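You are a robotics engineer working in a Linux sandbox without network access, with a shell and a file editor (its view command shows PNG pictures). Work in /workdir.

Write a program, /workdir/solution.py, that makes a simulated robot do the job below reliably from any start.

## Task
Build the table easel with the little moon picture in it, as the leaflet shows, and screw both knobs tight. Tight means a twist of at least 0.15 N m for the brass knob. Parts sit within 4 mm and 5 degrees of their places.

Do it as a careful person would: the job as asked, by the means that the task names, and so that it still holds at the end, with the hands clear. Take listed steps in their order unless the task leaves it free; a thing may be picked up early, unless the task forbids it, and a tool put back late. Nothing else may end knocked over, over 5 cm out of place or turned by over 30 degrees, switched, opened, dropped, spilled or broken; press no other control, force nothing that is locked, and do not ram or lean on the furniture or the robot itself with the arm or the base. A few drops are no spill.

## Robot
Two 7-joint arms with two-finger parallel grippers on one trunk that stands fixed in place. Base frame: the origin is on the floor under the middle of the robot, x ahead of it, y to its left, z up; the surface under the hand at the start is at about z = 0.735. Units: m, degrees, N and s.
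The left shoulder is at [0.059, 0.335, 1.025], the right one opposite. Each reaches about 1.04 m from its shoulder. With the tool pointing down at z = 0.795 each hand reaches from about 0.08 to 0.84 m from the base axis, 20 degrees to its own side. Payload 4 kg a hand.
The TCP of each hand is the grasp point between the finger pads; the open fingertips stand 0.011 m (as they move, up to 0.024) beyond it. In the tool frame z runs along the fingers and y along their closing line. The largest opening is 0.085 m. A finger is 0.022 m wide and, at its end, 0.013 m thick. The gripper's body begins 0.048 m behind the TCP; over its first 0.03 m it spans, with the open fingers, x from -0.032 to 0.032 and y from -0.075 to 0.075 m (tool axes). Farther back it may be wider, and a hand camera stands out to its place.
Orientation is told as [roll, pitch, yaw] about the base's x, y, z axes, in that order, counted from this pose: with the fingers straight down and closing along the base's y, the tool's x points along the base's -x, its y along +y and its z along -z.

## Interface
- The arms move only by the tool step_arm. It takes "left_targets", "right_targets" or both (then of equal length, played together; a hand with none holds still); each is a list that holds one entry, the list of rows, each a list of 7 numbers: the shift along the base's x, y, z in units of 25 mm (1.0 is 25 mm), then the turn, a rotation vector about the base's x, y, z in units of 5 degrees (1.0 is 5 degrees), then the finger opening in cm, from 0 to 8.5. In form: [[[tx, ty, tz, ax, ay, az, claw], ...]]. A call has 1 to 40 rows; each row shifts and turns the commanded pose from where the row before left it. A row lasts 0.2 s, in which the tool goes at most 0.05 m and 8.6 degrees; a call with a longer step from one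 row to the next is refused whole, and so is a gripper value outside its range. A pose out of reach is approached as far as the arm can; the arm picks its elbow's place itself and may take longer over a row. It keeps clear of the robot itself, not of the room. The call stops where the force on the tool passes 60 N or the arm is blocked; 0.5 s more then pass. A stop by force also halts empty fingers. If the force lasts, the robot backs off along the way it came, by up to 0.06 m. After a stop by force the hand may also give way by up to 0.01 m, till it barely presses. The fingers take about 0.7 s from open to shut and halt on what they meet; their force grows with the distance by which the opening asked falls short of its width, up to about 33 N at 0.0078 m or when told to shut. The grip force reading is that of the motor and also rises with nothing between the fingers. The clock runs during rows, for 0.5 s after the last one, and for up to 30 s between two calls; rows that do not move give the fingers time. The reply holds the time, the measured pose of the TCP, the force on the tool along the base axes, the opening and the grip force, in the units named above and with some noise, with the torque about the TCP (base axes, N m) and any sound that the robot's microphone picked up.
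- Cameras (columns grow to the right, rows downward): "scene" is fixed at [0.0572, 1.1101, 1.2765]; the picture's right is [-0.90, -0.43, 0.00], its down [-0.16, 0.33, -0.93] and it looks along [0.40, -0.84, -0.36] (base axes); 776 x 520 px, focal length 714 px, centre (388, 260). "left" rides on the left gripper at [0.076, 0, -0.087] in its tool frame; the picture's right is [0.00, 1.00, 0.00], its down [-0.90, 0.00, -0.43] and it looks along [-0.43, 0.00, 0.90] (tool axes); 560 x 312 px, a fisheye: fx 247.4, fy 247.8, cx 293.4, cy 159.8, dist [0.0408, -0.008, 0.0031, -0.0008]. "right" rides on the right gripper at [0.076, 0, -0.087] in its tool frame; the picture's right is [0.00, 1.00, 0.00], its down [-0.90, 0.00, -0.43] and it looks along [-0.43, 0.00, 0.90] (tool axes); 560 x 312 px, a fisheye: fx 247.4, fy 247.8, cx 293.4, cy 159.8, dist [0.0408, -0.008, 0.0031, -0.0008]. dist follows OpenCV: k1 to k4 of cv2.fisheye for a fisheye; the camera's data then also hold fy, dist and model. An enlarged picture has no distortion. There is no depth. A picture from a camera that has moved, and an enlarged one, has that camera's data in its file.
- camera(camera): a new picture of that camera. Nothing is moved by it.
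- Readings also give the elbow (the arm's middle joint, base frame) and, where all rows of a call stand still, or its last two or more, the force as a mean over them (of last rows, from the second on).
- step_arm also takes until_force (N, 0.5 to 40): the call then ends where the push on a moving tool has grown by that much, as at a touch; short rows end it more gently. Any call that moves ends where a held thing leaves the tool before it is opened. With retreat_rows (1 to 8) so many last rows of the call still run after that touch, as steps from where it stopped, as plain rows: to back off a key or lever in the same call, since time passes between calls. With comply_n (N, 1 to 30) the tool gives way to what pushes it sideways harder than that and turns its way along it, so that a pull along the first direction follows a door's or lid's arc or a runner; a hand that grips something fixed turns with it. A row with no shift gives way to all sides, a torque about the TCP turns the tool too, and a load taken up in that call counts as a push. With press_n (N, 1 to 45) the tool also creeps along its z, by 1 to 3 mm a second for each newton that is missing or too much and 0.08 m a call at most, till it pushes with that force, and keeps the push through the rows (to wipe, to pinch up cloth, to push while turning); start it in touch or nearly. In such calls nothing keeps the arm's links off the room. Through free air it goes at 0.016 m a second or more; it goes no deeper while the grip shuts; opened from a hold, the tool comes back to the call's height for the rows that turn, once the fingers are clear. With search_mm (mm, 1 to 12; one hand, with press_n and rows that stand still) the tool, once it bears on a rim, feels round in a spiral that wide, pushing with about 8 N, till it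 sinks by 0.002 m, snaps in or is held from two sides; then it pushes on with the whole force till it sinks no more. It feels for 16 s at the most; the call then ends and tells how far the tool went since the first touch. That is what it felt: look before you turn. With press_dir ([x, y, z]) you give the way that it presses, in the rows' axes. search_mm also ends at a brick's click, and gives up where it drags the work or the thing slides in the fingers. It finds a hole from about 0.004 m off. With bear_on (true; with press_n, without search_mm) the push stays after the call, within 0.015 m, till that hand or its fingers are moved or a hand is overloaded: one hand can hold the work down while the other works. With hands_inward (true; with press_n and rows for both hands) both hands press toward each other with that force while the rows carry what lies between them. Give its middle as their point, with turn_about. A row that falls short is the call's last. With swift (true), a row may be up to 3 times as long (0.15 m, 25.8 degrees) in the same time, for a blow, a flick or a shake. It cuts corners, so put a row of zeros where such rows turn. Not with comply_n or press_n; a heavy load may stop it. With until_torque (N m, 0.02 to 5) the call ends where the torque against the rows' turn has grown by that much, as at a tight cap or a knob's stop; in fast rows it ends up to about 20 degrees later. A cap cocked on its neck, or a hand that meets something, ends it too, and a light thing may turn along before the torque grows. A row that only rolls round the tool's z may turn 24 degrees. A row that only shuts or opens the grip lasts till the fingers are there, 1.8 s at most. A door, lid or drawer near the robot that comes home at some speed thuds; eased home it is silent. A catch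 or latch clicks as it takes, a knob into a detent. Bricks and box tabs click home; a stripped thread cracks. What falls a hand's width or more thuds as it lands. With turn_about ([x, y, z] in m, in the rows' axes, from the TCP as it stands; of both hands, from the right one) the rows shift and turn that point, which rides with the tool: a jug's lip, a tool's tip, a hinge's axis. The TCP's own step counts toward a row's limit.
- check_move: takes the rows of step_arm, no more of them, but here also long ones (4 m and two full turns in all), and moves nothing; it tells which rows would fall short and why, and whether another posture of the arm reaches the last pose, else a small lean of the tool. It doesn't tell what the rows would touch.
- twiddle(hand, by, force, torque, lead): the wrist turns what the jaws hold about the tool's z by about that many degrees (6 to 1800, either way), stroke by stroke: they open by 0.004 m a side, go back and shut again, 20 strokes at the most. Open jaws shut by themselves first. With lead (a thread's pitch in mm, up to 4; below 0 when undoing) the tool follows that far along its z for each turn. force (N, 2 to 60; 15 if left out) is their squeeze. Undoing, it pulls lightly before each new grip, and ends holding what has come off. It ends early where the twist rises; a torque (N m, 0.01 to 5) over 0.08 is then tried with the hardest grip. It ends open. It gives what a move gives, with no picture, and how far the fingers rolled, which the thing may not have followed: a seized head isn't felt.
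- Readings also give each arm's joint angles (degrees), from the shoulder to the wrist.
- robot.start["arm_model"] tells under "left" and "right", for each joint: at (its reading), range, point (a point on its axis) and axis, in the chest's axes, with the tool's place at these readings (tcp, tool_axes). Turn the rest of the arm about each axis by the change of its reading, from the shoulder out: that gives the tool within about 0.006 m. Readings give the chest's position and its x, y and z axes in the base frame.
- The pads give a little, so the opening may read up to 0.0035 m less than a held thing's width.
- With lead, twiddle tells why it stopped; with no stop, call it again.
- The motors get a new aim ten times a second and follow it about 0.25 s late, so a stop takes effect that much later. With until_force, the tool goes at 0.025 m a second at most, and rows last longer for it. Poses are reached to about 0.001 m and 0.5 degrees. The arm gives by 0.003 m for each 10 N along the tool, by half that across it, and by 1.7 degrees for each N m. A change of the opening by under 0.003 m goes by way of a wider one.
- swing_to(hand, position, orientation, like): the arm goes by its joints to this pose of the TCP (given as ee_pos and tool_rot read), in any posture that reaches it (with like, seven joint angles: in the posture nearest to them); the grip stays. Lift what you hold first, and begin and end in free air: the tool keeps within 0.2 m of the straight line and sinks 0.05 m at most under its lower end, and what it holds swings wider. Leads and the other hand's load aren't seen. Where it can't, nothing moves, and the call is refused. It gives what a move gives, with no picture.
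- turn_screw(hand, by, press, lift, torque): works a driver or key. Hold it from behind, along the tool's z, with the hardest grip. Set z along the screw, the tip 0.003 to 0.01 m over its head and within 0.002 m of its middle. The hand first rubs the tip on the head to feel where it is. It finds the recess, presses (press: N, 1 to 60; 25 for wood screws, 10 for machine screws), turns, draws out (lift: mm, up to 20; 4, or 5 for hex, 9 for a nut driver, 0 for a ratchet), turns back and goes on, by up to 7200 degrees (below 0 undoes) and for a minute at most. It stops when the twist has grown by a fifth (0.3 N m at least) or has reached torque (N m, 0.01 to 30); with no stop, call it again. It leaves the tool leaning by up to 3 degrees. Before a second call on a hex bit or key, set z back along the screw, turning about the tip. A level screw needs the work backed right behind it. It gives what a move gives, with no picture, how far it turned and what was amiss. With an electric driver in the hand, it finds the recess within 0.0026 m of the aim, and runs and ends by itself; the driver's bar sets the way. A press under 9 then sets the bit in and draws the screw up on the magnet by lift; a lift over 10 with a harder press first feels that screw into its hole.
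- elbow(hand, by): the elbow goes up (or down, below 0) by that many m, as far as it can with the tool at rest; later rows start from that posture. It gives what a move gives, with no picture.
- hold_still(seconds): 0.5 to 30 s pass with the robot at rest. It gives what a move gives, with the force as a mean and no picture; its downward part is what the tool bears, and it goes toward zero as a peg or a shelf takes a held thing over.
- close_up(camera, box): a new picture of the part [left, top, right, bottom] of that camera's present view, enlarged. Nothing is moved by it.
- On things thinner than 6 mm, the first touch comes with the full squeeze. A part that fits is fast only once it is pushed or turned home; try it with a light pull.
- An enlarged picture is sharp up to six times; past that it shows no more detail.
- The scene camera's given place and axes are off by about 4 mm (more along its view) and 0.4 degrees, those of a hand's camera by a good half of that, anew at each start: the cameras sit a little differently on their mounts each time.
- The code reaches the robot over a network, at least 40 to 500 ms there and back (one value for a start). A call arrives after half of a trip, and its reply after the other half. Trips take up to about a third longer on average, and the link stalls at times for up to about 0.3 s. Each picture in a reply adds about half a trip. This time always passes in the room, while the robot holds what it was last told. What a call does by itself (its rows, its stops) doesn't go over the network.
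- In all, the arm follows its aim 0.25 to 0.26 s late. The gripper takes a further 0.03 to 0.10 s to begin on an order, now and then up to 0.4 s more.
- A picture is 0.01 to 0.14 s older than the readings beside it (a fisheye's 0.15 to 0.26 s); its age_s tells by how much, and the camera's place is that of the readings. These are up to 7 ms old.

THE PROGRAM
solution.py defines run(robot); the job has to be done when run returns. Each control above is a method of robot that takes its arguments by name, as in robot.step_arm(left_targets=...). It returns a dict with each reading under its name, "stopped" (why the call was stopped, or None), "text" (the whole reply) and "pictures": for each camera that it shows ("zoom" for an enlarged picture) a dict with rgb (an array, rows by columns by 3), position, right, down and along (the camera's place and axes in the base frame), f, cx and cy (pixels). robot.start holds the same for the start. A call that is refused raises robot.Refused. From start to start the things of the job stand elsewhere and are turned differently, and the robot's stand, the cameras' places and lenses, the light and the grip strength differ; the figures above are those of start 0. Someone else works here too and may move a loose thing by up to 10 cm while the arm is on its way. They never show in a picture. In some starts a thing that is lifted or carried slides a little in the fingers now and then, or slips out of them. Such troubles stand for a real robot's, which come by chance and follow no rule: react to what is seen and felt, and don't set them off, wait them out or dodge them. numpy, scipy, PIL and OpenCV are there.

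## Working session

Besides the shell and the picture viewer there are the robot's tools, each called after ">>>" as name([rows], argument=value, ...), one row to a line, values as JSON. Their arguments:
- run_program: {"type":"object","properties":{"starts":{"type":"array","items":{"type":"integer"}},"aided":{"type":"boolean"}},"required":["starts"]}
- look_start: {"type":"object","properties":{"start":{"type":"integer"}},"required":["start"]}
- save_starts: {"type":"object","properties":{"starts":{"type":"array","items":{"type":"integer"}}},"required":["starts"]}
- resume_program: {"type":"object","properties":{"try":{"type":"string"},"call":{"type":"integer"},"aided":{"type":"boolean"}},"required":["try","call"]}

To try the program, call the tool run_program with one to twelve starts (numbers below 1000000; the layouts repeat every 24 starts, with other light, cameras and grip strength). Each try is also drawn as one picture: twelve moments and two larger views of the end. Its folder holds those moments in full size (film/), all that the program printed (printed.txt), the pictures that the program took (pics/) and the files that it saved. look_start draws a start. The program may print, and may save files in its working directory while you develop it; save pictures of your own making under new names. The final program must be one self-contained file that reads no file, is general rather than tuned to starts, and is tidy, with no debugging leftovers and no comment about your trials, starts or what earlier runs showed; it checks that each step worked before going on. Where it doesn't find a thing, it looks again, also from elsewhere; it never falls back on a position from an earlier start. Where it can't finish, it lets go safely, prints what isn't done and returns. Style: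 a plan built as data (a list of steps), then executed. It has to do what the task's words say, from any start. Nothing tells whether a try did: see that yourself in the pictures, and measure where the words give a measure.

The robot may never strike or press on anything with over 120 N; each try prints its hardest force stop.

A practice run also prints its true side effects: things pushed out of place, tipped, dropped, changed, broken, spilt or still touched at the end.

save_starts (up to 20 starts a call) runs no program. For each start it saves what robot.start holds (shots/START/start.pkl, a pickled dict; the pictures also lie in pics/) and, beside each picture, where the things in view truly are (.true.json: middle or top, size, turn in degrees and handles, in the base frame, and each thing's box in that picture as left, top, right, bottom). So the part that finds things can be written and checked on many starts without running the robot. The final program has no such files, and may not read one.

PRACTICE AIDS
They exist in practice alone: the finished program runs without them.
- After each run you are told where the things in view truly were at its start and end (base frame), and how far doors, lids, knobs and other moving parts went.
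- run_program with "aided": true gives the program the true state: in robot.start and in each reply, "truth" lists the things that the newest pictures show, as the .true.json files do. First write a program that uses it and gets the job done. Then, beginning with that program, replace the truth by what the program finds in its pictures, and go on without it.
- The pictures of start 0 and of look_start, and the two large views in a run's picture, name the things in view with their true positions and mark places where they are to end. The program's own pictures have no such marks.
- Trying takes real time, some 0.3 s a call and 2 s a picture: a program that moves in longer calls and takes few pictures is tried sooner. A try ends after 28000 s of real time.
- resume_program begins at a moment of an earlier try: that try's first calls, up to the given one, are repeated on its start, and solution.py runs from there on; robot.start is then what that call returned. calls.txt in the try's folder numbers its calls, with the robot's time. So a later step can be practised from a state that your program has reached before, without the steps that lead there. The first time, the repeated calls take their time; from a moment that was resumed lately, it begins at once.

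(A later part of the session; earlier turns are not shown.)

View /tmp/m.png

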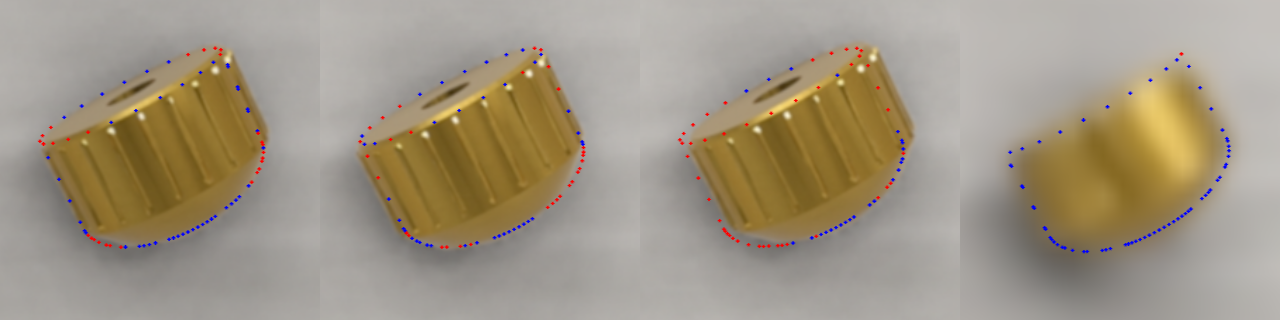

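```bash
cd /workdir/dev; export OMP_NUM_THREADS=1; cat > u9.py <<'E'
from u4 import *
def mk(r0,h,rc,kind):
    side=[(r0,z,0) for z in (2,5,8,11)]
    foot=circle(np.eye(4),r0,24); foot[:,2],foot[:,3]=unit(foot[:,0]),-Z
    H=18-h; R=(rc**2+H**2)/(2*H); t0=np.degrees(np.arcsin((R-H)/R))
    rim=[(r0,h,t) for t in np.arange(7,t0-3,7)]
    cap=[(R*np.cos(np.radians(t)),18-R+R*np.sin(np.radians(t)),t) for t in np.arange(t0,86,7)]
    return Shape('knob',KNOB.boxes,[turned(side+rim+cap),foot],brass,KNOB.rests,ALL_ROUND,inset=3.5)
cases=[]
for r in ('026_start32','026_start24','026_start29','026_start41','026_start43'):
    D=views(r); T=dict(records(r,'truth'))
    for n in sorted(D):
        if n<45: continue
        for t in T.get(n,[]):
            if 'knob' in t['name'] and t['centre'][2]<.76:
                g=on_table(*t['centre'][:2],210)@shift(-.009)@KNOB.rests[1][1] if t['tilt']>45 else on_table(*t['centre'][:2],0)
                c=D[n]['given']; d=np.linalg.norm(c[:3,3]-g[:3,3]); ppm=D[n]['focal']*MM/d
                if ppm>1.6: cases.append((r,n,g,t['tilt']>45))
print(len(cases)); rng=np.random.default_rng(0); side=[c for c in cases if c[3]]; up=[c for c in cases if not c[3]]; up=[up[i] for i in rng.permutation(len(up))[:70]]
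DD={r:views(r) for r in {c[0] for c in cases}}
VS={(r,n):mkview(DD[r][n]) for r,n,_,_ in side+up}
for name,S in [('old',KNOB)]+[(str(a),mk(*a,0)) for a in ((12.6,12,12.6),(12.6,12,11.5),(12.8,12,12),(12.6,13,12),(13,12,12),(12.8,11,12.5))]:
    o=[]
    for grp in (side,up):
        sh=[];er=[]
        for r,n,g,_ in grp:
            v=VS[r,n]
            if v.shows(apply(g,KNOB.core),Boxes.join(SH[a].boxes.at(p) for a,p in v.parts if a!='knob')).mean()<1: continue
            p=fit(S,g,[v],Boxes(),(5,5,.05,4,4,10) if grp is side else (5,5,.05,.02,.02,.02),windows=MEDIUM); sh.append(support(S,p,[v],Boxes(),.6)[1]); er.append(np.linalg.norm(apply(p,KNOB.middle)-apply(g,KNOB.middle))*1e3)
        o.append('n%d share %.2f p10 %.2f err %.2f'%(len(sh),np.mean(sh),np.percentile(sh,10),np.median(er)))
    print(name,o)
E
python3 u9.py
```

```text
90
old ['n4 share 0.79 p10 0.76 err 1.09', 'n12 share 0.90 p10 0.81 err 0.75']
(12.6, 12, 12.6) ['n4 share 0.87 p10 0.85 err 1.38', 'n12 share 0.94 p10 0.89 err 0.77']
(12.6, 12, 11.5) ['n4 share 0.84 p10 0.81 err 1.46', 'n12 share 0.91 p10 0.85 err 1.00']
(12.8, 12, 12) ['n4 share 0.84 p10 0.83 err 1.37', 'n12 share 0.89 p10 0.81 err 1.04']
(12.6, 13, 12) ['n4 share 0.81 p10 0.81 err 1.33', 'n12 share 0.89 p10 0.83 err 0.62']
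(13, 12, 12) ['n4 share 0.83 p10 0.82 err 1.37', 'n12 share 0.79 p10 0.71 err 1.08']
(12.8, 11, 12.5) ['n4 share 0.85 p10 0.84 err 1.39', 'n12 share 0.94 p10 0.90 err 1.27']
```

```bash
cd /workdir; python3 - <<'E'
import sys,re
sys.path.insert(0,'dev'); from sub import sub
sub('src/60_finding.py','''    shape, screens, seat = part.shape, work.screens(part), work.one(BASE).pose @ SEAT

    def allowed(pose):
        above = apply(pose, shape.core)[:, 2].min() > TABLE_Z - 3 * MM
        return above and has_room(shape, pose, work.room + ruled_out) and (
            caught_at(work, shape, pose) is not None or has_room(shape, pose, screens))
''','''    shape, screens, seat = part.shape, work.screens(part), work.one(BASE).pose @ SEAT
    taken = work.room.at(shift(z=-0.005)) + ruled_out

    def allowed(pose):
        return has_room(shape, pose, taken) and (has_room(shape, pose, screens) or caught_at(work, shape, pose) is not None)
''')
sub('src/20_shapes.py','''    side = [(12.6, height, 0) for height in (2, 5, 8, 11)]
    dome = [(12.6 * np.cos(a), 12 + 6 * np.sin(a), np.degrees(np.arctan2(12.6 * np.sin(a), 6 * np.cos(a))))
            for a in np.radians((2, 5, 9, 14, 20, 28, 38, 50, 65))]
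''','''    side = [(12.6, height, 0) for height in (2, 5, 8, 11)] + [(12.6, 12, tilt) for tilt in range(7, 36, 7)]
    dome = [(16.2 * np.cos(a), 1.8 + 16.2 * np.sin(a), np.degrees(a)) for a in np.radians(range(39, 86, 7))]
''')
E
cd dev; export OMP_NUM_THREADS=1; python3 u7.py | cut -c1-200; sed -n 1,12p u1.py; python3 u1.py 2>&1 | tail -12 | cut -c1-250
```

```text
026_start32 (287,) 1s ('(515.3 244.4 745.2 | -135.2 87.6 73.9)', 1, np.False_, False, [np.float64(0.85)]) {((0.672, 0.106, 0.744), -19.0, 0), ((0.517, 0.245, 0.748), 117.0, 90)}
026_start32 (287, 292, 284) 2s ('(515.4 245.0 747.8 | -95.9 88.8 109.9)', 1, np.True_, False, [np.float64(0.82), np.float64(0.85), np.float64(0.9)]) {((0.672, 0.106, 0.744), -19.0, 0), ((0.517, 0.245,
026_start29 (105,) 1s ('(628.8 298.3 751.6 | 64.9 72.9 58.5)', 0, np.False_, False, [np.float64(0.93)]) {((0.64, 0.298, 0.754), -96.0, 83), ((0.674, 0.297, 0.742), -118.0, 90)}
026_start43 (268, 269) 6s ('(713.8 453.1 778.4 | -97.8 -23.1 100.8)', 2, np.False_, False, [np.float64(0.71), 0.0]) {((0.627, -0.248, 0.756), -2.0, 90)}
# initial search regression on recorded runs
from rl import *
r=sys.argv[1]; D=views(r); cps=sorted(int(f.split('cp')[-1][:-4]) for f in glob.glob(f'/workdir/runs/{r}/cp*.pkl')); w=checkpoint(r,cps[2])
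mounts={a.name:a.mount for a in w.arms}
V=[mkview(d,mounts[d['arm']]) for n,d in sorted(D.items()) if n<=cps[2] and d['focal']<400]
known=w.parts; w.parts=[]; out=[]; t0=time.time()
for sh in KIT:
    p=search(sh,V,w.screens(None),w.area,3.5 if sh is BASE else .6)
    if p is None: out.append(sh.name+':NONE'); continue
    k=min((q for q in known if q.shape is sh),key=lambda q:distance(q.pose,p))
    out.append('%s:%.1f/%.1f'%(sh.name[:4],distance(k.pose,p)*1e3,0 if sh is KNOB else angle_between(k.pose,p))); w.parts.append(Part(sh,p))
    if sh is PICTURE: w.parts.append(Part(HOLDER,p@inverse(PICTURE.rest)))
Traceback (most recent call last):
  File "/workdir/dev/u1.py", line 3, in <module>
    r=sys.argv[1]; D=views(r); cps=sorted(int(f.split('cp')[-1][:-4]) for f in glob.glob(f'/workdir/runs/{r}/cp*.pkl')); w=checkpoint(r,cps[2])
      ~~~~~~~~^^^
IndexError: list index out of range
```

```bash
cd /workdir; python3 - <<'E'
import sys,re
sys.path.insert(0,'dev'); from sub import sub
sub('src/60_finding.py','''        return has_room(shape, pose, taken) and (has_room(shape, pose, screens) or caught_at(work, shape, pose) is not None)
''','''        gap = shape.boxes.at(pose).gap(screens)
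        rests = gap > -6 * MM and (gap < 8 * MM or shape.near(pose, shape.laid(pose)[1], 8 * MM, 12))
        return has_room(shape, pose, taken) and (rests or caught_at(work, shape, pose) is not None)
''')
sub('src/60_finding.py','''search_anyhow(work, part, near, area, Boxes(), ENOUGH_EDGES)''','''search_anyhow(work, part, near, area, Boxes(), 0.6)''')
E
cd dev; export OMP_NUM_THREADS=1; (for r in 026_start24 026_start32 026_start43; do python3 u1.py $r | cut -c1-200; done > /tmp/a.txt 2>&1 &); python3 u7.py | cut -c1-200; python3 u6.py | cut -c1-200; cat /tmp/a.txt
```

```text
026_start32 (287,) 0s ('(515.3 244.4 745.2 | -135.2 87.6 73.9)', 1, np.False_, False, [np.float64(0.85)]) {((0.672, 0.106, 0.744), -19.0, 0), ((0.517, 0.245, 0.748), 117.0, 90)}
026_start32 (287, 292, 284) 1s ('(515.4 245.0 747.8 | -95.9 88.8 109.9)', 1, np.True_, False, [np.float64(0.82), np.float64(0.85), np.float64(0.9)]) {((0.672, 0.106, 0.744), -19.0, 0), ((0.517, 0.245,
026_start29 (105,) 1s ('(665.1 301.2 740.9 | -168.6 86.7 163.1)', 0, np.True_, False, [np.float64(0.82)]) {((0.64, 0.298, 0.754), -96.0, 83), ((0.674, 0.297, 0.742), -118.0, 90)}
026_start43 (268, 269) 6s ('(628.4 -263.7 791.1 | 83.5 24.0 171.7)', 2, np.False_, False, [0.0, np.float64(0.83)]) {((0.627, -0.248, 0.756), -2.0, 90)}
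026_start32 (284, 285) 2s ('(516.2 244.7 745.3 | 176.0 88.0 25.2)', 1, np.False_, False, [np.float64(0.96), 0.0]) {((0.672, 0.106, 0.744), -19.0, 0), ((0.517, 0.245, 0.748), 117.0, 90)}
026_start41 (160, 161) 6s ('(459.3 -51.2 912.0 | -12.1 -7.9 -160.6)', 0, np.False_, True, [0.0, np.float64(0.92)]) {((0.459, -0.048, 0.91), -161.0, 11)}
026_start41 (160, 161, 163, 165, 167, 169) 10s ('(459.0 -47.6 906.6 | -7.7 -7.0 -161.4)', 0, np.False_, True, [0.0, np.float64(0.83), np.float64(0.77), 0.0, np.float64(0.66), np.float64(0.89)]) {((0.4
026_start43 (268, 269) 5s ('(628.4 -263.7 791.1 | 83.5 24.0 171.7)', 2, np.False_, False, [0.0, np.float64(0.83)]) {((0.627, -0.248, 0.756), -2.0, 90)}
026_start43 (268, 269, 271, 273, 275, 277, 279) 11s ('(626.8 -244.7 757.5 | 89.2 0.5 -2.0)', 2, np.True_, False, [0.0, np.float64(0.8), np.float64(0.16), 0.0, 0.0, np.float64(0.83), np.float64(0.79)])
026_start29 (107, 108) 2s ('(630.2 297.6 748.7 | 72.5 78.8 65.1)', 0, np.False_, False, [np.float64(0.88), 0.0]) {((0.64, 0.298, 0.754), -96.0, 83), ((0.674, 0.297, 0.742), -118.0, 90)}
026_start29 (107, 108, 110, 112, 114) 5s ('(664.1 301.4 741.2 | -172.7 89.7 158.9)', 0, np.True_, False, [np.float64(0.85), 0.0, np.float64(0.68), np.float64(0.85), np.float64(0.69)]) {((0.64, 0.298, 
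026_start24 11 base:0.0/0.0 pict:0.1/0.0 ledg:0.0/0.0 top :0.0/0.1 mast:0.1/0.1 mast:0.1/0.0 knob:0.2/0.0 knob:0.1/0.0 9s
026_start32 11 base:0.1/0.0 pict:0.0/0.0 ledg:0.0/0.0 top :0.0/0.0 mast:0.0/0.0 mast:0.0/0.0 knob:0.2/0.0 knob:0.1/0.0 9s
026_start43 11 base:0.1/0.0 pict:0.0/0.0 ledg:0.0/0.0 top :0.0/0.0 mast:0.0/0.0 mast:0.0/0.0 knob:0.2/0.0 knob:0.2/0.0 9s
```

```bash
cd /workdir/dev; ./kall.sh kin.py 0 3; cd ..; ./build.sh dev "MOST_TRIES=6"; ls shots | sort -n | tr '\n' ' '; (cd dev; nohup ./kall.sh kin.py $(ls ../shots | sort -n | tr '\n' ' ') > /tmp/kin.txt 2>&1 &)
```

```text
0 FAIL 'DV' object has no attribute 'pixels_per_mm' <mount/pick/pick_up/gripped_elsewhere/<genexpr>/evidence/fit> mas:L11/88 sw0 el0 t26 cpu0
3 FAIL 'DV' object has no attribute 'pixels_per_mm' <mount/pick/pick_up/gripped_elsewhere/<genexpr>/evidence/fit> mas:R11/78 sw0 el1 t32 cpu1
0 1 2 3 4 5 6 7 8 9 10 11 12 13 14 15 16 17 18 19 
```

```bash
cd /workdir/dev; pkill -f kall.sh; pkill xargs; sed -i "s/^G\['has_moved'\]=lambda \*a:False/G['has_moved']=G['gripped_elsewhere']=lambda *a:False/" kin.py; ./kall.sh kin.py 0 3; (nohup ./kall.sh kin.py $(seq 1 19) > /tmp/kin.txt 2>&1 &)
```

```text
3 ok mas:R11/78 mas:L25/75 led:R0/10 pic:L0/10 bar:R0/10 kno:L0/10 kno:L0/10 sw3 el5 t517 cpu15
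0 ok mas:L11/88 mas:L0/0*(-5,-43,45) mas:L25/75 led:L0/10 LOW-50 hol:L30/30*(-97,9,0) pic:L0/10 bar:R14/18 kno:L0/10 kno:L0/10 LOW-49 hol:L30/30*(97,-9,0) sw5 el10 t632 cpu18
```

>>> run_program(starts=[24,25,26,28,29,30,32,36,37,41,43,51], aided=true)

```text
start 24: the program ran to its end; ended at 1196 s after 623 calls; force stops 0; side effects: none; picture: runs/028_start24/film.png
truly, at the start (base frame, m): easel base middle [0.554, 0.065, 0.761], turned -17.0 degrees; easel mast middle [0.609, 0.2, 0.742], turned -87.0 degrees; easel mast middle [0.676, 0.264, 0.742], turned -100.0 degrees; easel ledge middle [0.561, -0.076, 0.744], turned -7.0 degrees; easel top bar middle [0.532, -0.215, 0.744], turned -92.0 degrees; little moon picture middle [0.824, 0.212, 0.798], turned -93.0 degrees; brass knob middle [0.505, 0.297, 0.744], turned -135.0 degrees; brass knob middle [0.568, 0.418, 0.744], turned 105.0 degrees; sealed gold glitter bottle middle [0.53, 0.51, 0.793], turned -90.0 degrees; sealed silver metallic bottle middle [0.62, 0.52, 0.786], turned -90.0 degrees; leaflet middle [0.777, -0.1, 0.868], turned -90.0 degrees; sealed base coat jar middle [0.54, 0.59, 0.772], turned -90.0 degrees; caddy handle middle [0.62, 0.59, 0.791], turned 90.0 degrees; picture holder middle [0.824, 0.212, 0.75], turned -93.0 degrees; wide chip brush middle [0.697, 0.551, 0.751], turned 0.0 degrees
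truly, at the end (base frame, m): easel base middle [0.552, 0.065, 0.761], turned -17.0 degrees; easel mast middle [0.598, 0.045, 0.839], turned 163.0 degrees; easel mast middle [0.503, 0.074, 0.839], turned -108.0 degrees; easel ledge middle [0.546, 0.044, 0.794], turned -17.0 degrees; easel top bar middle [0.552, 0.065, 0.909], turned -17.0 degrees; little moon picture middle [0.548, 0.047, 0.853], turned -17.0 degrees; brass knob middle [0.603, 0.06, 0.926], turned -31.0 degrees; brass knob middle [0.508, 0.089, 0.926], turned -114.0 degrees; sealed gold glitter bottle middle [0.53, 0.51, 0.793], turned -90.0 degrees; sealed silver metallic bottle middle [0.62, 0.52, 0.786], turned -90.0 degrees; caddy handle middle [0.62, 0.59, 0.791], turned 90.0 degrees; sealed base coat jar middle [0.54, 0.59, 0.772], turned -90.0 degrees; round mirror bezel middle [0.37, -0.535, 0.742], turned 90.0 degrees; wide chip brush middle [0.697, 0.551, 0.751], turned 0.0 degrees; leaflet middle [0.777, -0.1, 0.868], turned -90.0 degrees; long gold ray middle [0.455, -0.629, 0.742], turned 3.0 degrees
find the table
find the parts
put in the first mast
put in the second mast
put in the second mast
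  the mast slipped out of the fingers
put in the second mast
slide the ledge down the masts
stand the picture on the ledge
stand the picture on the ledge
put the top bar on the studs
  the top bar slipped out of the fingers
put the top bar on the studs
put the first knob on its stud
  the knob slipped out of the fingers
put the first knob on its stud
screw the first knob tight
put the second knob on its stud
screw the second knob tight
put the picture holder back

start 25: the program ran to its end; ended at 1195 s after 623 calls; force stops 0; side effects: none; picture: runs/028_start25/film.png
truly, at the start (base frame, m): easel base middle [0.403, -0.025, 0.761], turned 71.0 degrees; easel mast middle [0.443, 0.101, 0.742], turned -92.0 degrees; easel mast middle [0.471, 0.151, 0.742], turned -92.0 degrees; easel ledge middle [0.424, -0.192, 0.744], turned -19.0 degrees; easel top bar middle [0.409, -0.34, 0.744], turned -32.0 degrees; little moon picture middle [0.657, 0.184, 0.798], turned -102.0 degrees; brass knob middle [0.511, 0.314, 0.744], turned 115.0 degrees; brass knob middle [0.37, 0.206, 0.744], turned 175.0 degrees; leaflet middle [0.627, -0.2, 0.868], turned -90.0 degrees; picture holder middle [0.657, 0.184, 0.75], turned -102.0 degrees; sealed silver metallic bottle middle [0.47, 0.42, 0.786], turned -90.0 degrees; sealed gold glitter bottle middle [0.38, 0.41, 0.793], turned -90.0 degrees; wide chip brush middle [0.547, 0.451, 0.751], turned 0.0 degrees; caddy handle middle [0.47, 0.49, 0.791], turned 90.0 degrees; narrow chip brush middle [0.615, 0.451, 0.751], turned 0.0 degrees; brush rest middle [0.595, 0.461, 0.743], turned -90.0 degrees
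truly, at the end (base frame, m): easel base middle [0.397, -0.017, 0.761], turned 65.0 degrees; easel mast middle [0.382, -0.065, 0.839], turned 152.0 degrees; easel mast middle [0.424, 0.025, 0.839], turned 153.0 degrees; easel ledge middle [0.417, -0.026, 0.795], turned 65.0 degrees; easel top bar middle [0.398, -0.017, 0.909], turned 65.0 degrees; little moon picture middle [0.414, -0.026, 0.853], turned 65.0 degrees; brass knob middle [0.368, -0.058, 0.926], turned 138.0 degrees; brass knob middle [0.41, 0.032, 0.926], turned 0.0 degrees; sealed gold glitter bottle middle [0.38, 0.41, 0.793], turned -90.0 degrees; sealed silver metallic bottle middle [0.47, 0.42, 0.786], turned -90.0 degrees; caddy handle middle [0.47, 0.49, 0.791], turned 90.0 degrees; sealed base coat jar middle [0.39, 0.49, 0.772], turned -90.0 degrees; wide chip brush middle [0.547, 0.451, 0.751], turned 0.0 degrees; leaflet middle [0.627, -0.2, 0.868], turned -90.0 degrees; narrow chip brush middle [0.615, 0.451, 0.751], turned 0.0 degrees; brush rest middle [0.595, 0.461, 0.743], turned -90.0 degrees
truly, parts that move: right window handle turns from 0 (shut) to 90 (open) degrees: 0 at the start, 0 to 0 on the way, 0 at the end
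find the table
find the parts
put in the first mast
  the mast slipped out of the fingers
put in the first mast
put in the second mast
slide the ledge down the masts
  the ledge slipped out of the fingers
slide the ledge down the masts
stand the picture on the ledge
stand the picture on the ledge
put the top bar on the studs
put the first knob on its stud
screw the first knob tight
put the second knob on its stud
put the second knob on its stud
screw the second knob tight
put the picture holder back

start 26: the program ran to its end; ended at 1032 s after 580 calls; force stops 0; side effects: none; picture: runs/028_start26/film.png
truly, at the start (base frame, m): easel base middle [0.658, 0.024, 0.761], turned 150.0 degrees; easel mast middle [0.756, 0.15, 0.742], turned -87.0 degrees; easel mast middle [0.746, 0.195, 0.742], turned -84.0 degrees; easel ledge middle [0.661, -0.121, 0.744], turned -3.0 degrees; easel top bar middle [0.68, -0.27, 0.744], turned 157.0 degrees; little moon picture middle [0.913, 0.173, 0.798], turned -96.0 degrees; brass knob middle [0.645, 0.35, 0.744], turned -135.0 degrees; brass knob middle [0.616, 0.276, 0.744], turned -123.0 degrees; sealed gold glitter bottle middle [0.63, 0.46, 0.793], turned -90.0 degrees; leaflet middle [0.877, -0.15, 0.868], turned -90.0 degrees; sealed silver metallic bottle middle [0.72, 0.47, 0.786], turned -90.0 degrees; sealed base coat jar middle [0.64, 0.54, 0.772], turned -90.0 degrees
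truly, at the end (base frame, m): easel base middle [0.644, 0.049, 0.761], turned 81.0 degrees; easel mast middle [0.657, 0.097, 0.839], turned -100.0 degrees; easel mast middle [0.643, -0.001, 0.839], turned 170.0 degrees; easel ledge middle [0.665, 0.045, 0.795], turned 81.0 degrees; easel top bar middle [0.644, 0.049, 0.909], turned 81.0 degrees; little moon picture middle [0.662, 0.04, 0.853], turned 81.0 degrees; brass knob middle [0.642, 0.099, 0.926], turned -30.0 degrees; brass knob middle [0.627, 0.001, 0.926], turned -39.0 degrees; sealed gold glitter bottle middle [0.63, 0.46, 0.793], turned -90.0 degrees; sealed silver metallic bottle middle [0.72, 0.47, 0.786], turned -90.0 degrees; caddy handle middle [0.72, 0.54, 0.791], turned 90.0 degrees; sealed base coat jar middle [0.64, 0.54, 0.772], turned -90.0 degrees; wide chip brush middle [0.797, 0.501, 0.751], turned 0.0 degrees; leaflet middle [0.877, -0.15, 0.868], turned -90.0 degrees; round mirror bezel middle [0.47, -0.585, 0.742], turned 90.0 degrees; narrow chip brush middle [0.865, 0.501, 0.751], turned 0.0 degrees
truly, parts that move: left window handle turns from 0 (shut) to 90 (open) degrees: 0 at the start, 0 to 0 on the way, 0 at the end
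find the table
find the parts
set the base within reach
put in the first mast
put in the second mast
put in the second mast
slide the ledge down the masts
stand the picture on the ledge
stand the picture on the ledge
put the top bar on the studs
put the first knob on its stud
screw the first knob tight
put the second knob on its stud
screw the second knob tight
put the picture holder back

start 28: the program ran to its end; ended at 494 s after 258 calls; force stops 0; side effects: easel ledge is still touched; picture: runs/028_start28/film.png
truly, at the start (base frame, m): easel base middle [0.582, -0.068, 0.761], turned -1.0 degrees; easel mast middle [0.591, 0.037, 0.742], turned -82.0 degrees; easel mast middle [0.58, 0.089, 0.742], turned -93.0 degrees; easel ledge middle [0.559, -0.188, 0.744], turned -6.0 degrees; easel top bar middle [0.573, -0.422, 0.744], turned 37.0 degrees; little moon picture middle [0.758, 0.088, 0.798], turned -102.0 degrees; brass knob middle [0.643, 0.191, 0.744], turned -143.0 degrees; brass knob middle [0.744, 0.228, 0.744], turned -174.0 degrees; sealed gold glitter bottle middle [0.53, 0.36, 0.793], turned -90.0 degrees; sealed silver metallic bottle middle [0.62, 0.37, 0.786], turned -90.0 degrees; leaflet middle [0.777, -0.25, 0.868], turned -90.0 degrees; caddy handle middle [0.62, 0.44, 0.791], turned 90.0 degrees; sealed base coat jar middle [0.54, 0.44, 0.772], turned -90.0 degrees; wide chip brush middle [0.697, 0.401, 0.751], turned 0.0 degrees; picture holder middle [0.758, 0.088, 0.75], turned -102.0 degrees; narrow chip brush middle [0.765, 0.401, 0.751], turned 0.0 degrees
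truly, at the end (base frame, m): easel base middle [0.583, -0.07, 0.761], turned -1.0 degrees; easel mast middle [0.533, -0.075, 0.839], turned -91.0 degrees; easel mast middle [0.633, -0.076, 0.839], turned 179.0 degrees; easel ledge middle [0.584, -0.062, 0.966], turned -1.0 degrees; easel top bar middle [0.573, -0.422, 0.744], turned 37.0 degrees; little moon picture middle [0.758, 0.088, 0.798], turned -102.0 degrees; brass knob middle [0.643, 0.191, 0.744], turned -143.0 degrees; brass knob middle [0.744, 0.228, 0.744], turned -174.0 degrees; sealed gold glitter bottle middle [0.53, 0.36, 0.793], turned -90.0 degrees; leaflet middle [0.777, -0.25, 0.868], turned -90.0 degrees; caddy handle middle [0.62, 0.44, 0.791], turned 90.0 degrees; sealed silver metallic bottle middle [0.62, 0.37, 0.786], turned -90.0 degrees; sealed base coat jar middle [0.54, 0.44, 0.772], turned -90.0 degrees; picture holder middle [0.758, 0.088, 0.75], turned -102.0 degrees; wide chip brush middle [0.697, 0.401, 0.751], turned 0.0 degrees; brush rest middle [0.745, 0.412, 0.743], turned -90.0 degrees
find the table
find the parts
put in the first mast
put in the second mast
  the mast slipped out of the fingers
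put in the second mast
slide the ledge down the masts
  the ledge slipped out of the fingers
slide the ledge down the masts
  the ledge does not go in
slide the ledge down the masts
can't multiply sequence by non-int of type 'numpy.bool' action:2328/mount:2111/review:1780/put_back:1568

start 29: the program ran to its end; ended at 1052 s after 592 calls; force stops 0; side effects: none; picture: runs/028_start29/film.png
truly, at the start (base frame, m): easel base middle [0.625, 0.119, 0.761], turned -94.0 degrees; easel mast middle [0.662, 0.245, 0.742], turned -85.0 degrees; easel mast middle [0.641, 0.301, 0.742], turned -96.0 degrees; easel ledge middle [0.582, -0.067, 0.744], turned -90.0 degrees; easel top bar middle [0.654, -0.141, 0.744], turned -99.0 degrees; little moon picture middle [0.828, 0.333, 0.798], turned -65.0 degrees; brass knob middle [0.514, 0.167, 0.744], turned 64.0 degrees; brass knob middle [0.568, 0.358, 0.744], turned 80.0 degrees; sealed gold glitter bottle middle [0.58, 0.56, 0.793], turned -90.0 degrees; sealed silver metallic bottle middle [0.67, 0.57, 0.786], turned -90.0 degrees; sealed base coat jar middle [0.59, 0.64, 0.772], turned -90.0 degrees; caddy handle middle [0.67, 0.64, 0.791], turned 90.0 degrees; wide chip brush middle [0.747, 0.601, 0.751], turned 0.0 degrees; picture holder middle [0.828, 0.333, 0.75], turned -65.0 degrees; leaflet middle [0.812, -0.007, 0.868], turned -91.0 degrees; narrow chip brush middle [0.815, 0.601, 0.751], turned 0.0 degrees
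truly, at the end (base frame, m): easel base middle [0.613, 0.114, 0.761], turned 86.0 degrees; easel mast middle [0.623, 0.164, 0.839], turned 173.0 degrees; easel mast middle [0.616, 0.064, 0.839], turned 173.0 degrees; easel ledge middle [0.635, 0.112, 0.795], turned 86.0 degrees; easel top bar middle [0.614, 0.115, 0.909], turned 86.0 degrees; little moon picture middle [0.632, 0.112, 0.853], turned 86.0 degrees; brass knob middle [0.6, 0.065, 0.926], turned -57.0 degrees; brass knob middle [0.608, 0.165, 0.926], turned -161.0 degrees; sealed gold glitter bottle middle [0.58, 0.56, 0.793], turned -90.0 degrees; round mirror bezel middle [0.42, -0.485, 0.742], turned 90.0 degrees; sealed silver metallic bottle middle [0.67, 0.57, 0.786], turned -90.0 degrees; long gold ray middle [0.505, -0.579, 0.742], turned 3.0 degrees; caddy handle middle [0.67, 0.64, 0.791], turned 90.0 degrees; picture holder middle [0.828, 0.333, 0.75], turned -63.0 degrees; sealed base coat jar middle [0.59, 0.64, 0.772], turned -90.0 degrees; long gold ray middle [0.505, -0.632, 0.742], turned -2.0 degrees
truly, parts that move: left window handle turns from 0 (shut) to 90 (open) degrees: 0 at the start, 0 to 0 on the way, 0 at the end
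find the table
find the parts
  the base did not stay in its place
find the parts
set the base within reach
put in the first mast
put in the second mast
put in the second mast
slide the ledge down the masts
stand the picture on the ledge
  there is no way to move the picture
stand the picture on the ledge
stand the picture on the ledge
put the top bar on the studs
put the first knob on its stud
screw the first knob tight
put the second knob on its stud
screw the second knob tight
put the picture holder back

start 30: the program ran to its end; ended at 1104 s after 604 calls; force stops 0; side effects: none; picture: runs/028_start30/film.png
truly, at the start (base frame, m): easel base middle [0.667, 0.03, 0.761], turned -91.0 degrees; easel mast middle [0.666, 0.168, 0.742], turned -78.0 degrees; easel mast middle [0.694, 0.252, 0.742], turned -72.0 degrees; easel ledge middle [0.668, -0.107, 0.744], turned -179.0 degrees; easel top bar middle [0.648, -0.216, 0.744], turned 131.0 degrees; little moon picture middle [0.869, 0.268, 0.798], turned -64.0 degrees; brass knob middle [0.727, 0.384, 0.744], turned -94.0 degrees; brass knob middle [0.815, 0.156, 0.744], turned 129.0 degrees; sealed gold glitter bottle middle [0.63, 0.51, 0.793], turned -90.0 degrees; leaflet middle [0.877, -0.1, 0.868], turned -90.0 degrees; sealed silver metallic bottle middle [0.72, 0.52, 0.786], turned -90.0 degrees; sealed base coat jar middle [0.64, 0.59, 0.772], turned -90.0 degrees
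truly, at the end (base frame, m): easel base middle [0.644, 0.045, 0.761], turned 88.0 degrees; easel mast middle [0.649, -0.005, 0.839], turned 176.0 degrees; easel mast middle [0.652, 0.095, 0.839], turned -94.0 degrees; easel ledge middle [0.666, 0.045, 0.795], turned 88.0 degrees; easel top bar middle [0.645, 0.045, 0.909], turned 88.0 degrees; little moon picture middle [0.664, 0.044, 0.853], turned 89.0 degrees; brass knob middle [0.634, -0.005, 0.926], turned -3.0 degrees; brass knob middle [0.637, 0.095, 0.926], turned 170.0 degrees; sealed gold glitter bottle middle [0.63, 0.51, 0.793], turned -90.0 degrees; sealed silver metallic bottle middle [0.72, 0.52, 0.786], turned -90.0 degrees; caddy handle middle [0.72, 0.59, 0.791], turned 90.0 degrees; sealed base coat jar middle [0.64, 0.59, 0.772], turned -90.0 degrees; round mirror bezel middle [0.47, -0.535, 0.742], turned 90.0 degrees; wide chip brush middle [0.797, 0.551, 0.751], turned 0.0 degrees; picture holder middle [0.869, 0.268, 0.75], turned -64.0 degrees; leaflet middle [0.877, -0.1, 0.868], turned -90.0 degrees
find the table
find the parts
set the base within reach
put in the first mast
put in the second mast
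slide the ledge down the masts
slide the ledge down the masts
stand the picture on the ledge
stand the picture on the ledge
put the top bar on the studs
put the first knob on its stud
  the knob has slid in the fingers
put the first knob on its stud
screw the first knob tight
put the second knob on its stud
put the second knob on its stud
screw the second knob tight
put the picture holder back

start 32: the program ran to its end; ended at 936 s after 502 calls; force stops 0; side effects: none; picture: runs/028_start32/film.png
truly, at the start (base frame, m): easel base middle [0.513, -0.047, 0.761], turned -108.0 degrees; easel mast middle [0.544, 0.106, 0.742], turned -91.0 degrees; easel mast middle [0.565, 0.184, 0.742], turned -103.0 degrees; easel ledge middle [0.499, -0.354, 0.744], turned -14.0 degrees; easel top bar middle [0.516, -0.249, 0.744], turned -171.0 degrees; little moon picture middle [0.727, 0.222, 0.798], turned -118.0 degrees; brass knob middle [0.463, 0.31, 0.744], turned 77.0 degrees; brass knob middle [0.672, 0.106, 0.744], turned -19.0 degrees; sealed gold glitter bottle middle [0.48, 0.41, 0.793], turned -90.0 degrees; sealed silver metallic bottle middle [0.57, 0.42, 0.786], turned -90.0 degrees; caddy handle middle [0.57, 0.49, 0.791], turned 90.0 degrees; sealed base coat jar middle [0.49, 0.49, 0.772], turned -90.0 degrees; wide chip brush middle [0.647, 0.451, 0.751], turned 0.0 degrees; picture holder middle [0.727, 0.222, 0.75], turned -118.0 degrees; narrow chip brush middle [0.715, 0.451, 0.751], turned 0.0 degrees; leaflet middle [0.729, -0.179, 0.868], turned -89.0 degrees
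truly, at the end (base frame, m): easel base middle [0.5, -0.035, 0.761], turned 86.0 degrees; easel mast middle [0.503, -0.086, 0.839], turned -95.0 degrees; easel mast middle [0.508, 0.014, 0.839], turned -94.0 degrees; easel ledge middle [0.521, -0.037, 0.795], turned 87.0 degrees; easel top bar middle [0.499, -0.036, 0.909], turned 88.0 degrees; little moon picture middle [0.518, -0.038, 0.853], turned 87.0 degrees; brass knob middle [0.463, 0.308, 0.744], turned 70.0 degrees; brass knob middle [0.487, -0.085, 0.926], turned 88.0 degrees; sealed gold glitter bottle middle [0.48, 0.41, 0.793], turned -90.0 degrees; sealed silver metallic bottle middle [0.57, 0.42, 0.786], turned -90.0 degrees; caddy handle middle [0.57, 0.49, 0.791], turned 90.0 degrees; sealed base coat jar middle [0.49, 0.49, 0.772], turned -90.0 degrees; wide chip brush middle [0.647, 0.451, 0.751], turned 0.0 degrees; leaflet middle [0.729, -0.179, 0.868], turned -89.0 degrees; narrow chip brush middle [0.715, 0.451, 0.751], turned 0.0 degrees; brush rest middle [0.695, 0.461, 0.743], turned -90.0 degrees
find the table
find the parts
set the base within reach
put in the first mast
put in the second mast
put in the second mast
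  the mast slipped out of the fingers
put in the second mast
slide the ledge down the masts
stand the picture on the ledge
put the top bar on the studs
put the first knob on its stud
  the knob slipped out of the fingers
put the first knob on its stud
  the knob has slid in the fingers
put the first knob on its stud
screw the first knob tight
put the second knob on its stud
  there is no way to move the knob
put the second knob on its stud
  there is no way to move the knob
put the second knob on its stud
  there is no way to move the knob
put the second knob on its stud
  there is no way to move the knob
put the second knob on its stud
  there is no way to move the knob
put the second knob on its stud
  there is no way to move the knob
not done: put the second knob on its stud; screw the second knob tight

start 36: the program ran to its end; ended at 921 s after 538 calls; force stops 0; side effects: none; picture: runs/028_start36/film.png
truly, at the start (base frame, m): easel base middle [0.582, 0.013, 0.761], turned -87.0 degrees; easel mast middle [0.567, 0.131, 0.742], turned -83.0 degrees; easel mast middle [0.624, 0.177, 0.742], turned -91.0 degrees; easel ledge middle [0.569, -0.151, 0.744], turned 0.0 degrees; easel top bar middle [0.576, -0.263, 0.744], turned -172.0 degrees; little moon picture middle [0.726, 0.301, 0.798], turned -72.0 degrees; brass knob middle [0.474, -0.009, 0.744], turned -117.0 degrees; brass knob middle [0.736, 0.101, 0.744], turned -21.0 degrees; sealed gold glitter bottle middle [0.53, 0.46, 0.793], turned -90.0 degrees; leaflet middle [0.777, -0.15, 0.868], turned -90.0 degrees
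truly, at the end (base frame, m): easel base middle [0.542, 0.002, 0.761], turned 90.0 degrees; easel mast middle [0.548, -0.047, 0.839], turned -91.0 degrees; easel mast middle [0.547, 0.052, 0.839], turned -90.0 degrees; easel ledge middle [0.563, 0.002, 0.795], turned 90.0 degrees; easel top bar middle [0.542, 0.002, 0.909], turned 91.0 degrees; little moon picture middle [0.561, 0.001, 0.853], turned 91.0 degrees; brass knob middle [0.531, 0.052, 0.926], turned 144.0 degrees; brass knob middle [0.532, -0.047, 0.926], turned 161.0 degrees; sealed gold glitter bottle middle [0.53, 0.46, 0.793], turned -90.0 degrees; sealed silver metallic bottle middle [0.62, 0.47, 0.786], turned -90.0 degrees; caddy handle middle [0.62, 0.54, 0.791], turned 90.0 degrees; sealed base coat jar middle [0.54, 0.54, 0.772], turned -90.0 degrees; picture holder middle [0.725, 0.301, 0.75], turned -72.0 degrees; wide chip brush middle [0.697, 0.501, 0.751], turned 0.0 degrees; leaflet middle [0.777, -0.15, 0.868], turned -90.0 degrees; round mirror bezel middle [0.37, -0.585, 0.742], turned 90.0 degrees
find the table
find the parts
set the base within reach
put in the first mast
put in the second mast
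put in the second mast
slide the ledge down the masts
stand the picture on the ledge
put the top bar on the studs
put the first knob on its stud
put the first knob on its stud
screw the first knob tight
put the second knob on its stud
put the second knob on its stud
screw the second knob tight

start 37: the program ran to its end; ended at 992 s after 534 calls; force stops 0; side effects: none; picture: runs/028_start37/film.png
truly, at the start (base frame, m): easel base middle [0.565, -0.099, 0.761], turned -93.0 degrees; easel mast middle [0.58, 0.056, 0.742], turned -91.0 degrees; easel mast middle [0.59, 0.095, 0.742], turned -90.0 degrees; easel ledge middle [0.508, -0.295, 0.744], turned -98.0 degrees; easel top bar middle [0.609, -0.374, 0.744], turned -79.0 degrees; little moon picture middle [0.758, 0.172, 0.798], turned -101.0 degrees; brass knob middle [0.611, 0.134, 0.744], turned -8.0 degrees; brass knob middle [0.642, 0.188, 0.744], turned 150.0 degrees; sealed gold glitter bottle middle [0.53, 0.36, 0.793], turned -90.0 degrees; sealed silver metallic bottle middle [0.62, 0.37, 0.786], turned -90.0 degrees; leaflet middle [0.769, -0.193, 0.868], turned -90.0 degrees; sealed base coat jar middle [0.54, 0.44, 0.772], turned -90.0 degrees; caddy handle middle [0.62, 0.44, 0.791], turned 90.0 degrees
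truly, at the end (base frame, m): easel base middle [0.552, -0.098, 0.761], turned 83.0 degrees; easel mast middle [0.551, -0.148, 0.839], turned -99.0 degrees; easel mast middle [0.563, -0.049, 0.839], turned -98.0 degrees; easel ledge middle [0.573, -0.101, 0.794], turned 83.0 degrees; easel top bar middle [0.552, -0.098, 0.909], turned 83.0 degrees; little moon picture middle [0.57, -0.1, 0.853], turned 83.0 degrees; brass knob middle [0.536, -0.146, 0.926], turned 67.0 degrees; brass knob middle [0.548, -0.048, 0.926], turned -118.0 degrees; sealed gold glitter bottle middle [0.53, 0.36, 0.793], turned -90.0 degrees; caddy handle middle [0.62, 0.44, 0.791], turned 90.0 degrees; sealed silver metallic bottle middle [0.62, 0.37, 0.786], turned -90.0 degrees; sealed base coat jar middle [0.54, 0.44, 0.772], turned -90.0 degrees; wide chip brush middle [0.697, 0.401, 0.751], turned 0.0 degrees; leaflet middle [0.769, -0.193, 0.868], turned -90.0 degrees; brush rest middle [0.745, 0.412, 0.743], turned -90.0 degrees; narrow chip brush middle [0.765, 0.401, 0.751], turned 0.0 degrees
find the table
find the parts
set the base within reach
put in the first mast
put in the second mast
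slide the ledge down the masts
stand the picture on the ledge
stand the picture on the ledge
put the top bar on the studs
put the first knob on its stud
screw the first knob tight
put the second knob on its stud
screw the second knob tight
put the picture holder back

start 41: the program ran to its end; ended at 710 s after 394 calls; force stops 0; side effects: easel knob0 is still touched; picture: runs/028_start41/film.png
truly, at the start (base frame, m): easel base middle [0.458, -0.047, 0.761], turned -166.0 degrees; easel mast middle [0.489, 0.071, 0.742], turned -86.0 degrees; easel mast middle [0.538, 0.143, 0.742], turned -92.0 degrees; easel ledge middle [0.465, -0.188, 0.744], turned -3.0 degrees; easel top bar middle [0.457, -0.348, 0.744], turned 0.0 degrees; little moon picture middle [0.705, 0.119, 0.798], turned -100.0 degrees; brass knob middle [0.457, 0.217, 0.744], turned 110.0 degrees; brass knob middle [0.52, 0.241, 0.744], turned 132.0 degrees; leaflet middle [0.677, -0.2, 0.868], turned -90.0 degrees; sealed gold glitter bottle middle [0.43, 0.41, 0.793], turned -90.0 degrees; sealed silver metallic bottle middle [0.52, 0.42, 0.786], turned -90.0 degrees; picture holder middle [0.705, 0.119, 0.75], turned -100.0 degrees; caddy handle middle [0.52, 0.49, 0.791], turned 90.0 degrees
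truly, at the end (base frame, m): easel base middle [0.457, -0.049, 0.761], turned -166.0 degrees; easel mast middle [0.408, -0.056, 0.839], turned -76.0 degrees; easel mast middle [0.504, -0.031, 0.839], turned -76.0 degrees; easel ledge middle [0.452, -0.028, 0.795], turned -165.0 degrees; easel top bar middle [0.458, -0.049, 0.91], turned -165.0 degrees; little moon picture middle [0.454, -0.032, 0.853], turned -166.0 degrees; brass knob middle [0.51, -0.049, 0.947], turned 93.0 degrees; brass knob middle [0.52, 0.241, 0.744], turned 132.0 degrees; leaflet middle [0.677, -0.2, 0.868], turned -90.0 degrees; picture holder middle [0.643, 0.141, 0.75], turned -100.0 degrees
find the table
find the parts
put in the first mast
  the mast slipped out of the fingers
put in the first mast
  there is no room to grip the mast
put in the first mast
  the fingers did not close on the mast as they should
put in the first mast
put in the second mast
slide the ledge down the masts
stand the picture on the ledge
stand the picture on the ledge
  there is no room to grip the picture
stand the picture on the ledge
stand the picture on the ledge
put the top bar on the studs
put the top bar on the studs
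put the first knob on its stud
  the knob has slid in the fingers
put the first knob on its stud
can't multiply sequence by non-int of type 'numpy.bool' action:2328/mount:2111/review:1780/put_back:1568

start 43: the program ran to its end; ended at 247 s after 139 calls; force stops 0; side effects: easel mast0 is still touched; picture: runs/028_start43/film.png
truly, at the start (base frame, m): easel base middle [0.612, -0.065, 0.761], turned -79.0 degrees; easel mast middle [0.627, 0.078, 0.742], turned -71.0 degrees; easel mast middle [0.614, 0.14, 0.742], turned -91.0 degrees; easel ledge middle [0.63, -0.192, 0.744], turned 0.0 degrees; easel top bar middle [0.622, -0.318, 0.744], turned -42.0 degrees; little moon picture middle [0.734, 0.268, 0.798], turned -117.0 degrees; brass knob middle [0.631, 0.248, 0.744], turned 94.0 degrees; brass knob middle [0.633, 0.192, 0.744], turned -117.0 degrees; sealed gold glitter bottle middle [0.58, 0.41, 0.793], turned -90.0 degrees
truly, at the end (base frame, m): easel base middle [0.598, -0.06, 0.761], turned 91.0 degrees; easel mast middle [0.578, -0.012, 0.996], turned -88.0 degrees; easel mast middle [0.605, -0.111, 0.839], turned -179.0 degrees; easel ledge middle [0.63, -0.192, 0.744], turned 0.0 degrees; easel top bar middle [0.622, -0.318, 0.744], turned -42.0 degrees; little moon picture middle [0.734, 0.268, 0.798], turned -117.0 degrees; brass knob middle [0.631, 0.248, 0.744], turned 94.0 degrees; brass knob middle [0.633, 0.192, 0.744], turned -117.0 degrees; leaflet middle [0.827, -0.2, 0.868], turned -90.0 degrees; picture holder middle [0.734, 0.268, 0.75], turned -117.0 degrees; sealed gold glitter bottle middle [0.58, 0.41, 0.793], turned -90.0 degrees
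truly, parts that move: left window handle turns from 0 (shut) to 90 (open) degrees: 0 at the start, 0 to 0 on the way, 0 at the end
find the table
find the parts
set the base within reach
put in the first mast
put in the second mast
  the mast is not plain to see
put in the second mast
can't multiply sequence by non-int of type 'numpy.bool' action:2328/mount:2111/review:1780/put_back:1568

start 51: the program ran to its end; ended at 1011 s after 482 calls; force stops 0; side effects: none; picture: runs/028_start51/film.png
truly, at the start (base frame, m): easel base middle [0.518, -0.025, 0.761], turned 90.0 degrees; easel mast middle [0.516, 0.101, 0.742], turned -96.0 degrees; easel mast middle [0.556, 0.149, 0.742], turned -85.0 degrees; easel ledge middle [0.518, -0.234, 0.744], turned -9.0 degrees; easel top bar middle [0.505, -0.319, 0.744], turned 170.0 degrees; little moon picture middle [0.733, 0.178, 0.798], turned -84.0 degrees; brass knob middle [0.487, 0.28, 0.744], turned 75.0 degrees; brass knob middle [0.577, 0.207, 0.744], turned -175.0 degrees; leaflet middle [0.727, -0.2, 0.868], turned -90.0 degrees; sealed gold glitter bottle middle [0.48, 0.41, 0.793], turned -90.0 degrees; sealed silver metallic bottle middle [0.57, 0.42, 0.786], turned -90.0 degrees; picture holder middle [0.733, 0.178, 0.75], turned -84.0 degrees; caddy handle middle [0.57, 0.49, 0.791], turned 90.0 degrees; wide chip brush middle [0.647, 0.451, 0.751], turned 0.0 degrees; sealed base coat jar middle [0.49, 0.49, 0.772], turned -90.0 degrees; narrow chip brush middle [0.715, 0.451, 0.751], turned 0.0 degrees
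truly, at the end (base frame, m): easel base middle [0.519, -0.022, 0.761], turned 88.0 degrees; easel mast middle [0.524, -0.072, 0.839], turned -3.0 degrees; easel mast middle [0.527, 0.027, 0.839], turned -93.0 degrees; easel ledge middle [0.541, -0.023, 0.794], turned 88.0 degrees; easel top bar middle [0.52, -0.022, 0.909], turned 88.0 degrees; little moon picture middle [0.538, -0.024, 0.853], turned 88.0 degrees; brass knob middle [0.508, -0.071, 0.926], turned 151.0 degrees; brass knob middle [0.511, 0.028, 0.926], turned -77.0 degrees; sealed gold glitter bottle middle [0.48, 0.41, 0.793], turned -90.0 degrees; sealed silver metallic bottle middle [0.57, 0.42, 0.786], turned -90.0 degrees; caddy handle middle [0.57, 0.49, 0.791], turned 90.0 degrees; sealed base coat jar middle [0.49, 0.49, 0.772], turned -90.0 degrees; wide chip brush middle [0.647, 0.451, 0.751], turned 0.0 degrees; leaflet middle [0.727, -0.2, 0.868], turned -90.0 degrees; narrow chip brush middle [0.715, 0.451, 0.751], turned 0.0 degrees; brush rest middle [0.695, 0.462, 0.743], turned -90.0 degrees
truly, parts that move: left window handle turns from 0 (shut) to 90 (open) degrees: 0 at the start, 0 to 0 on the way, 0 at the end
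find the table
find the parts
put in the first mast
put in the second mast
slide the ledge down the masts
  the fingers did not close on the ledge as they should
slide the ledge down the masts
stand the picture on the ledge
put the top bar on the studs
put the first knob on its stud
screw the first knob tight
put the second knob on its stud
screw the second knob tight
```

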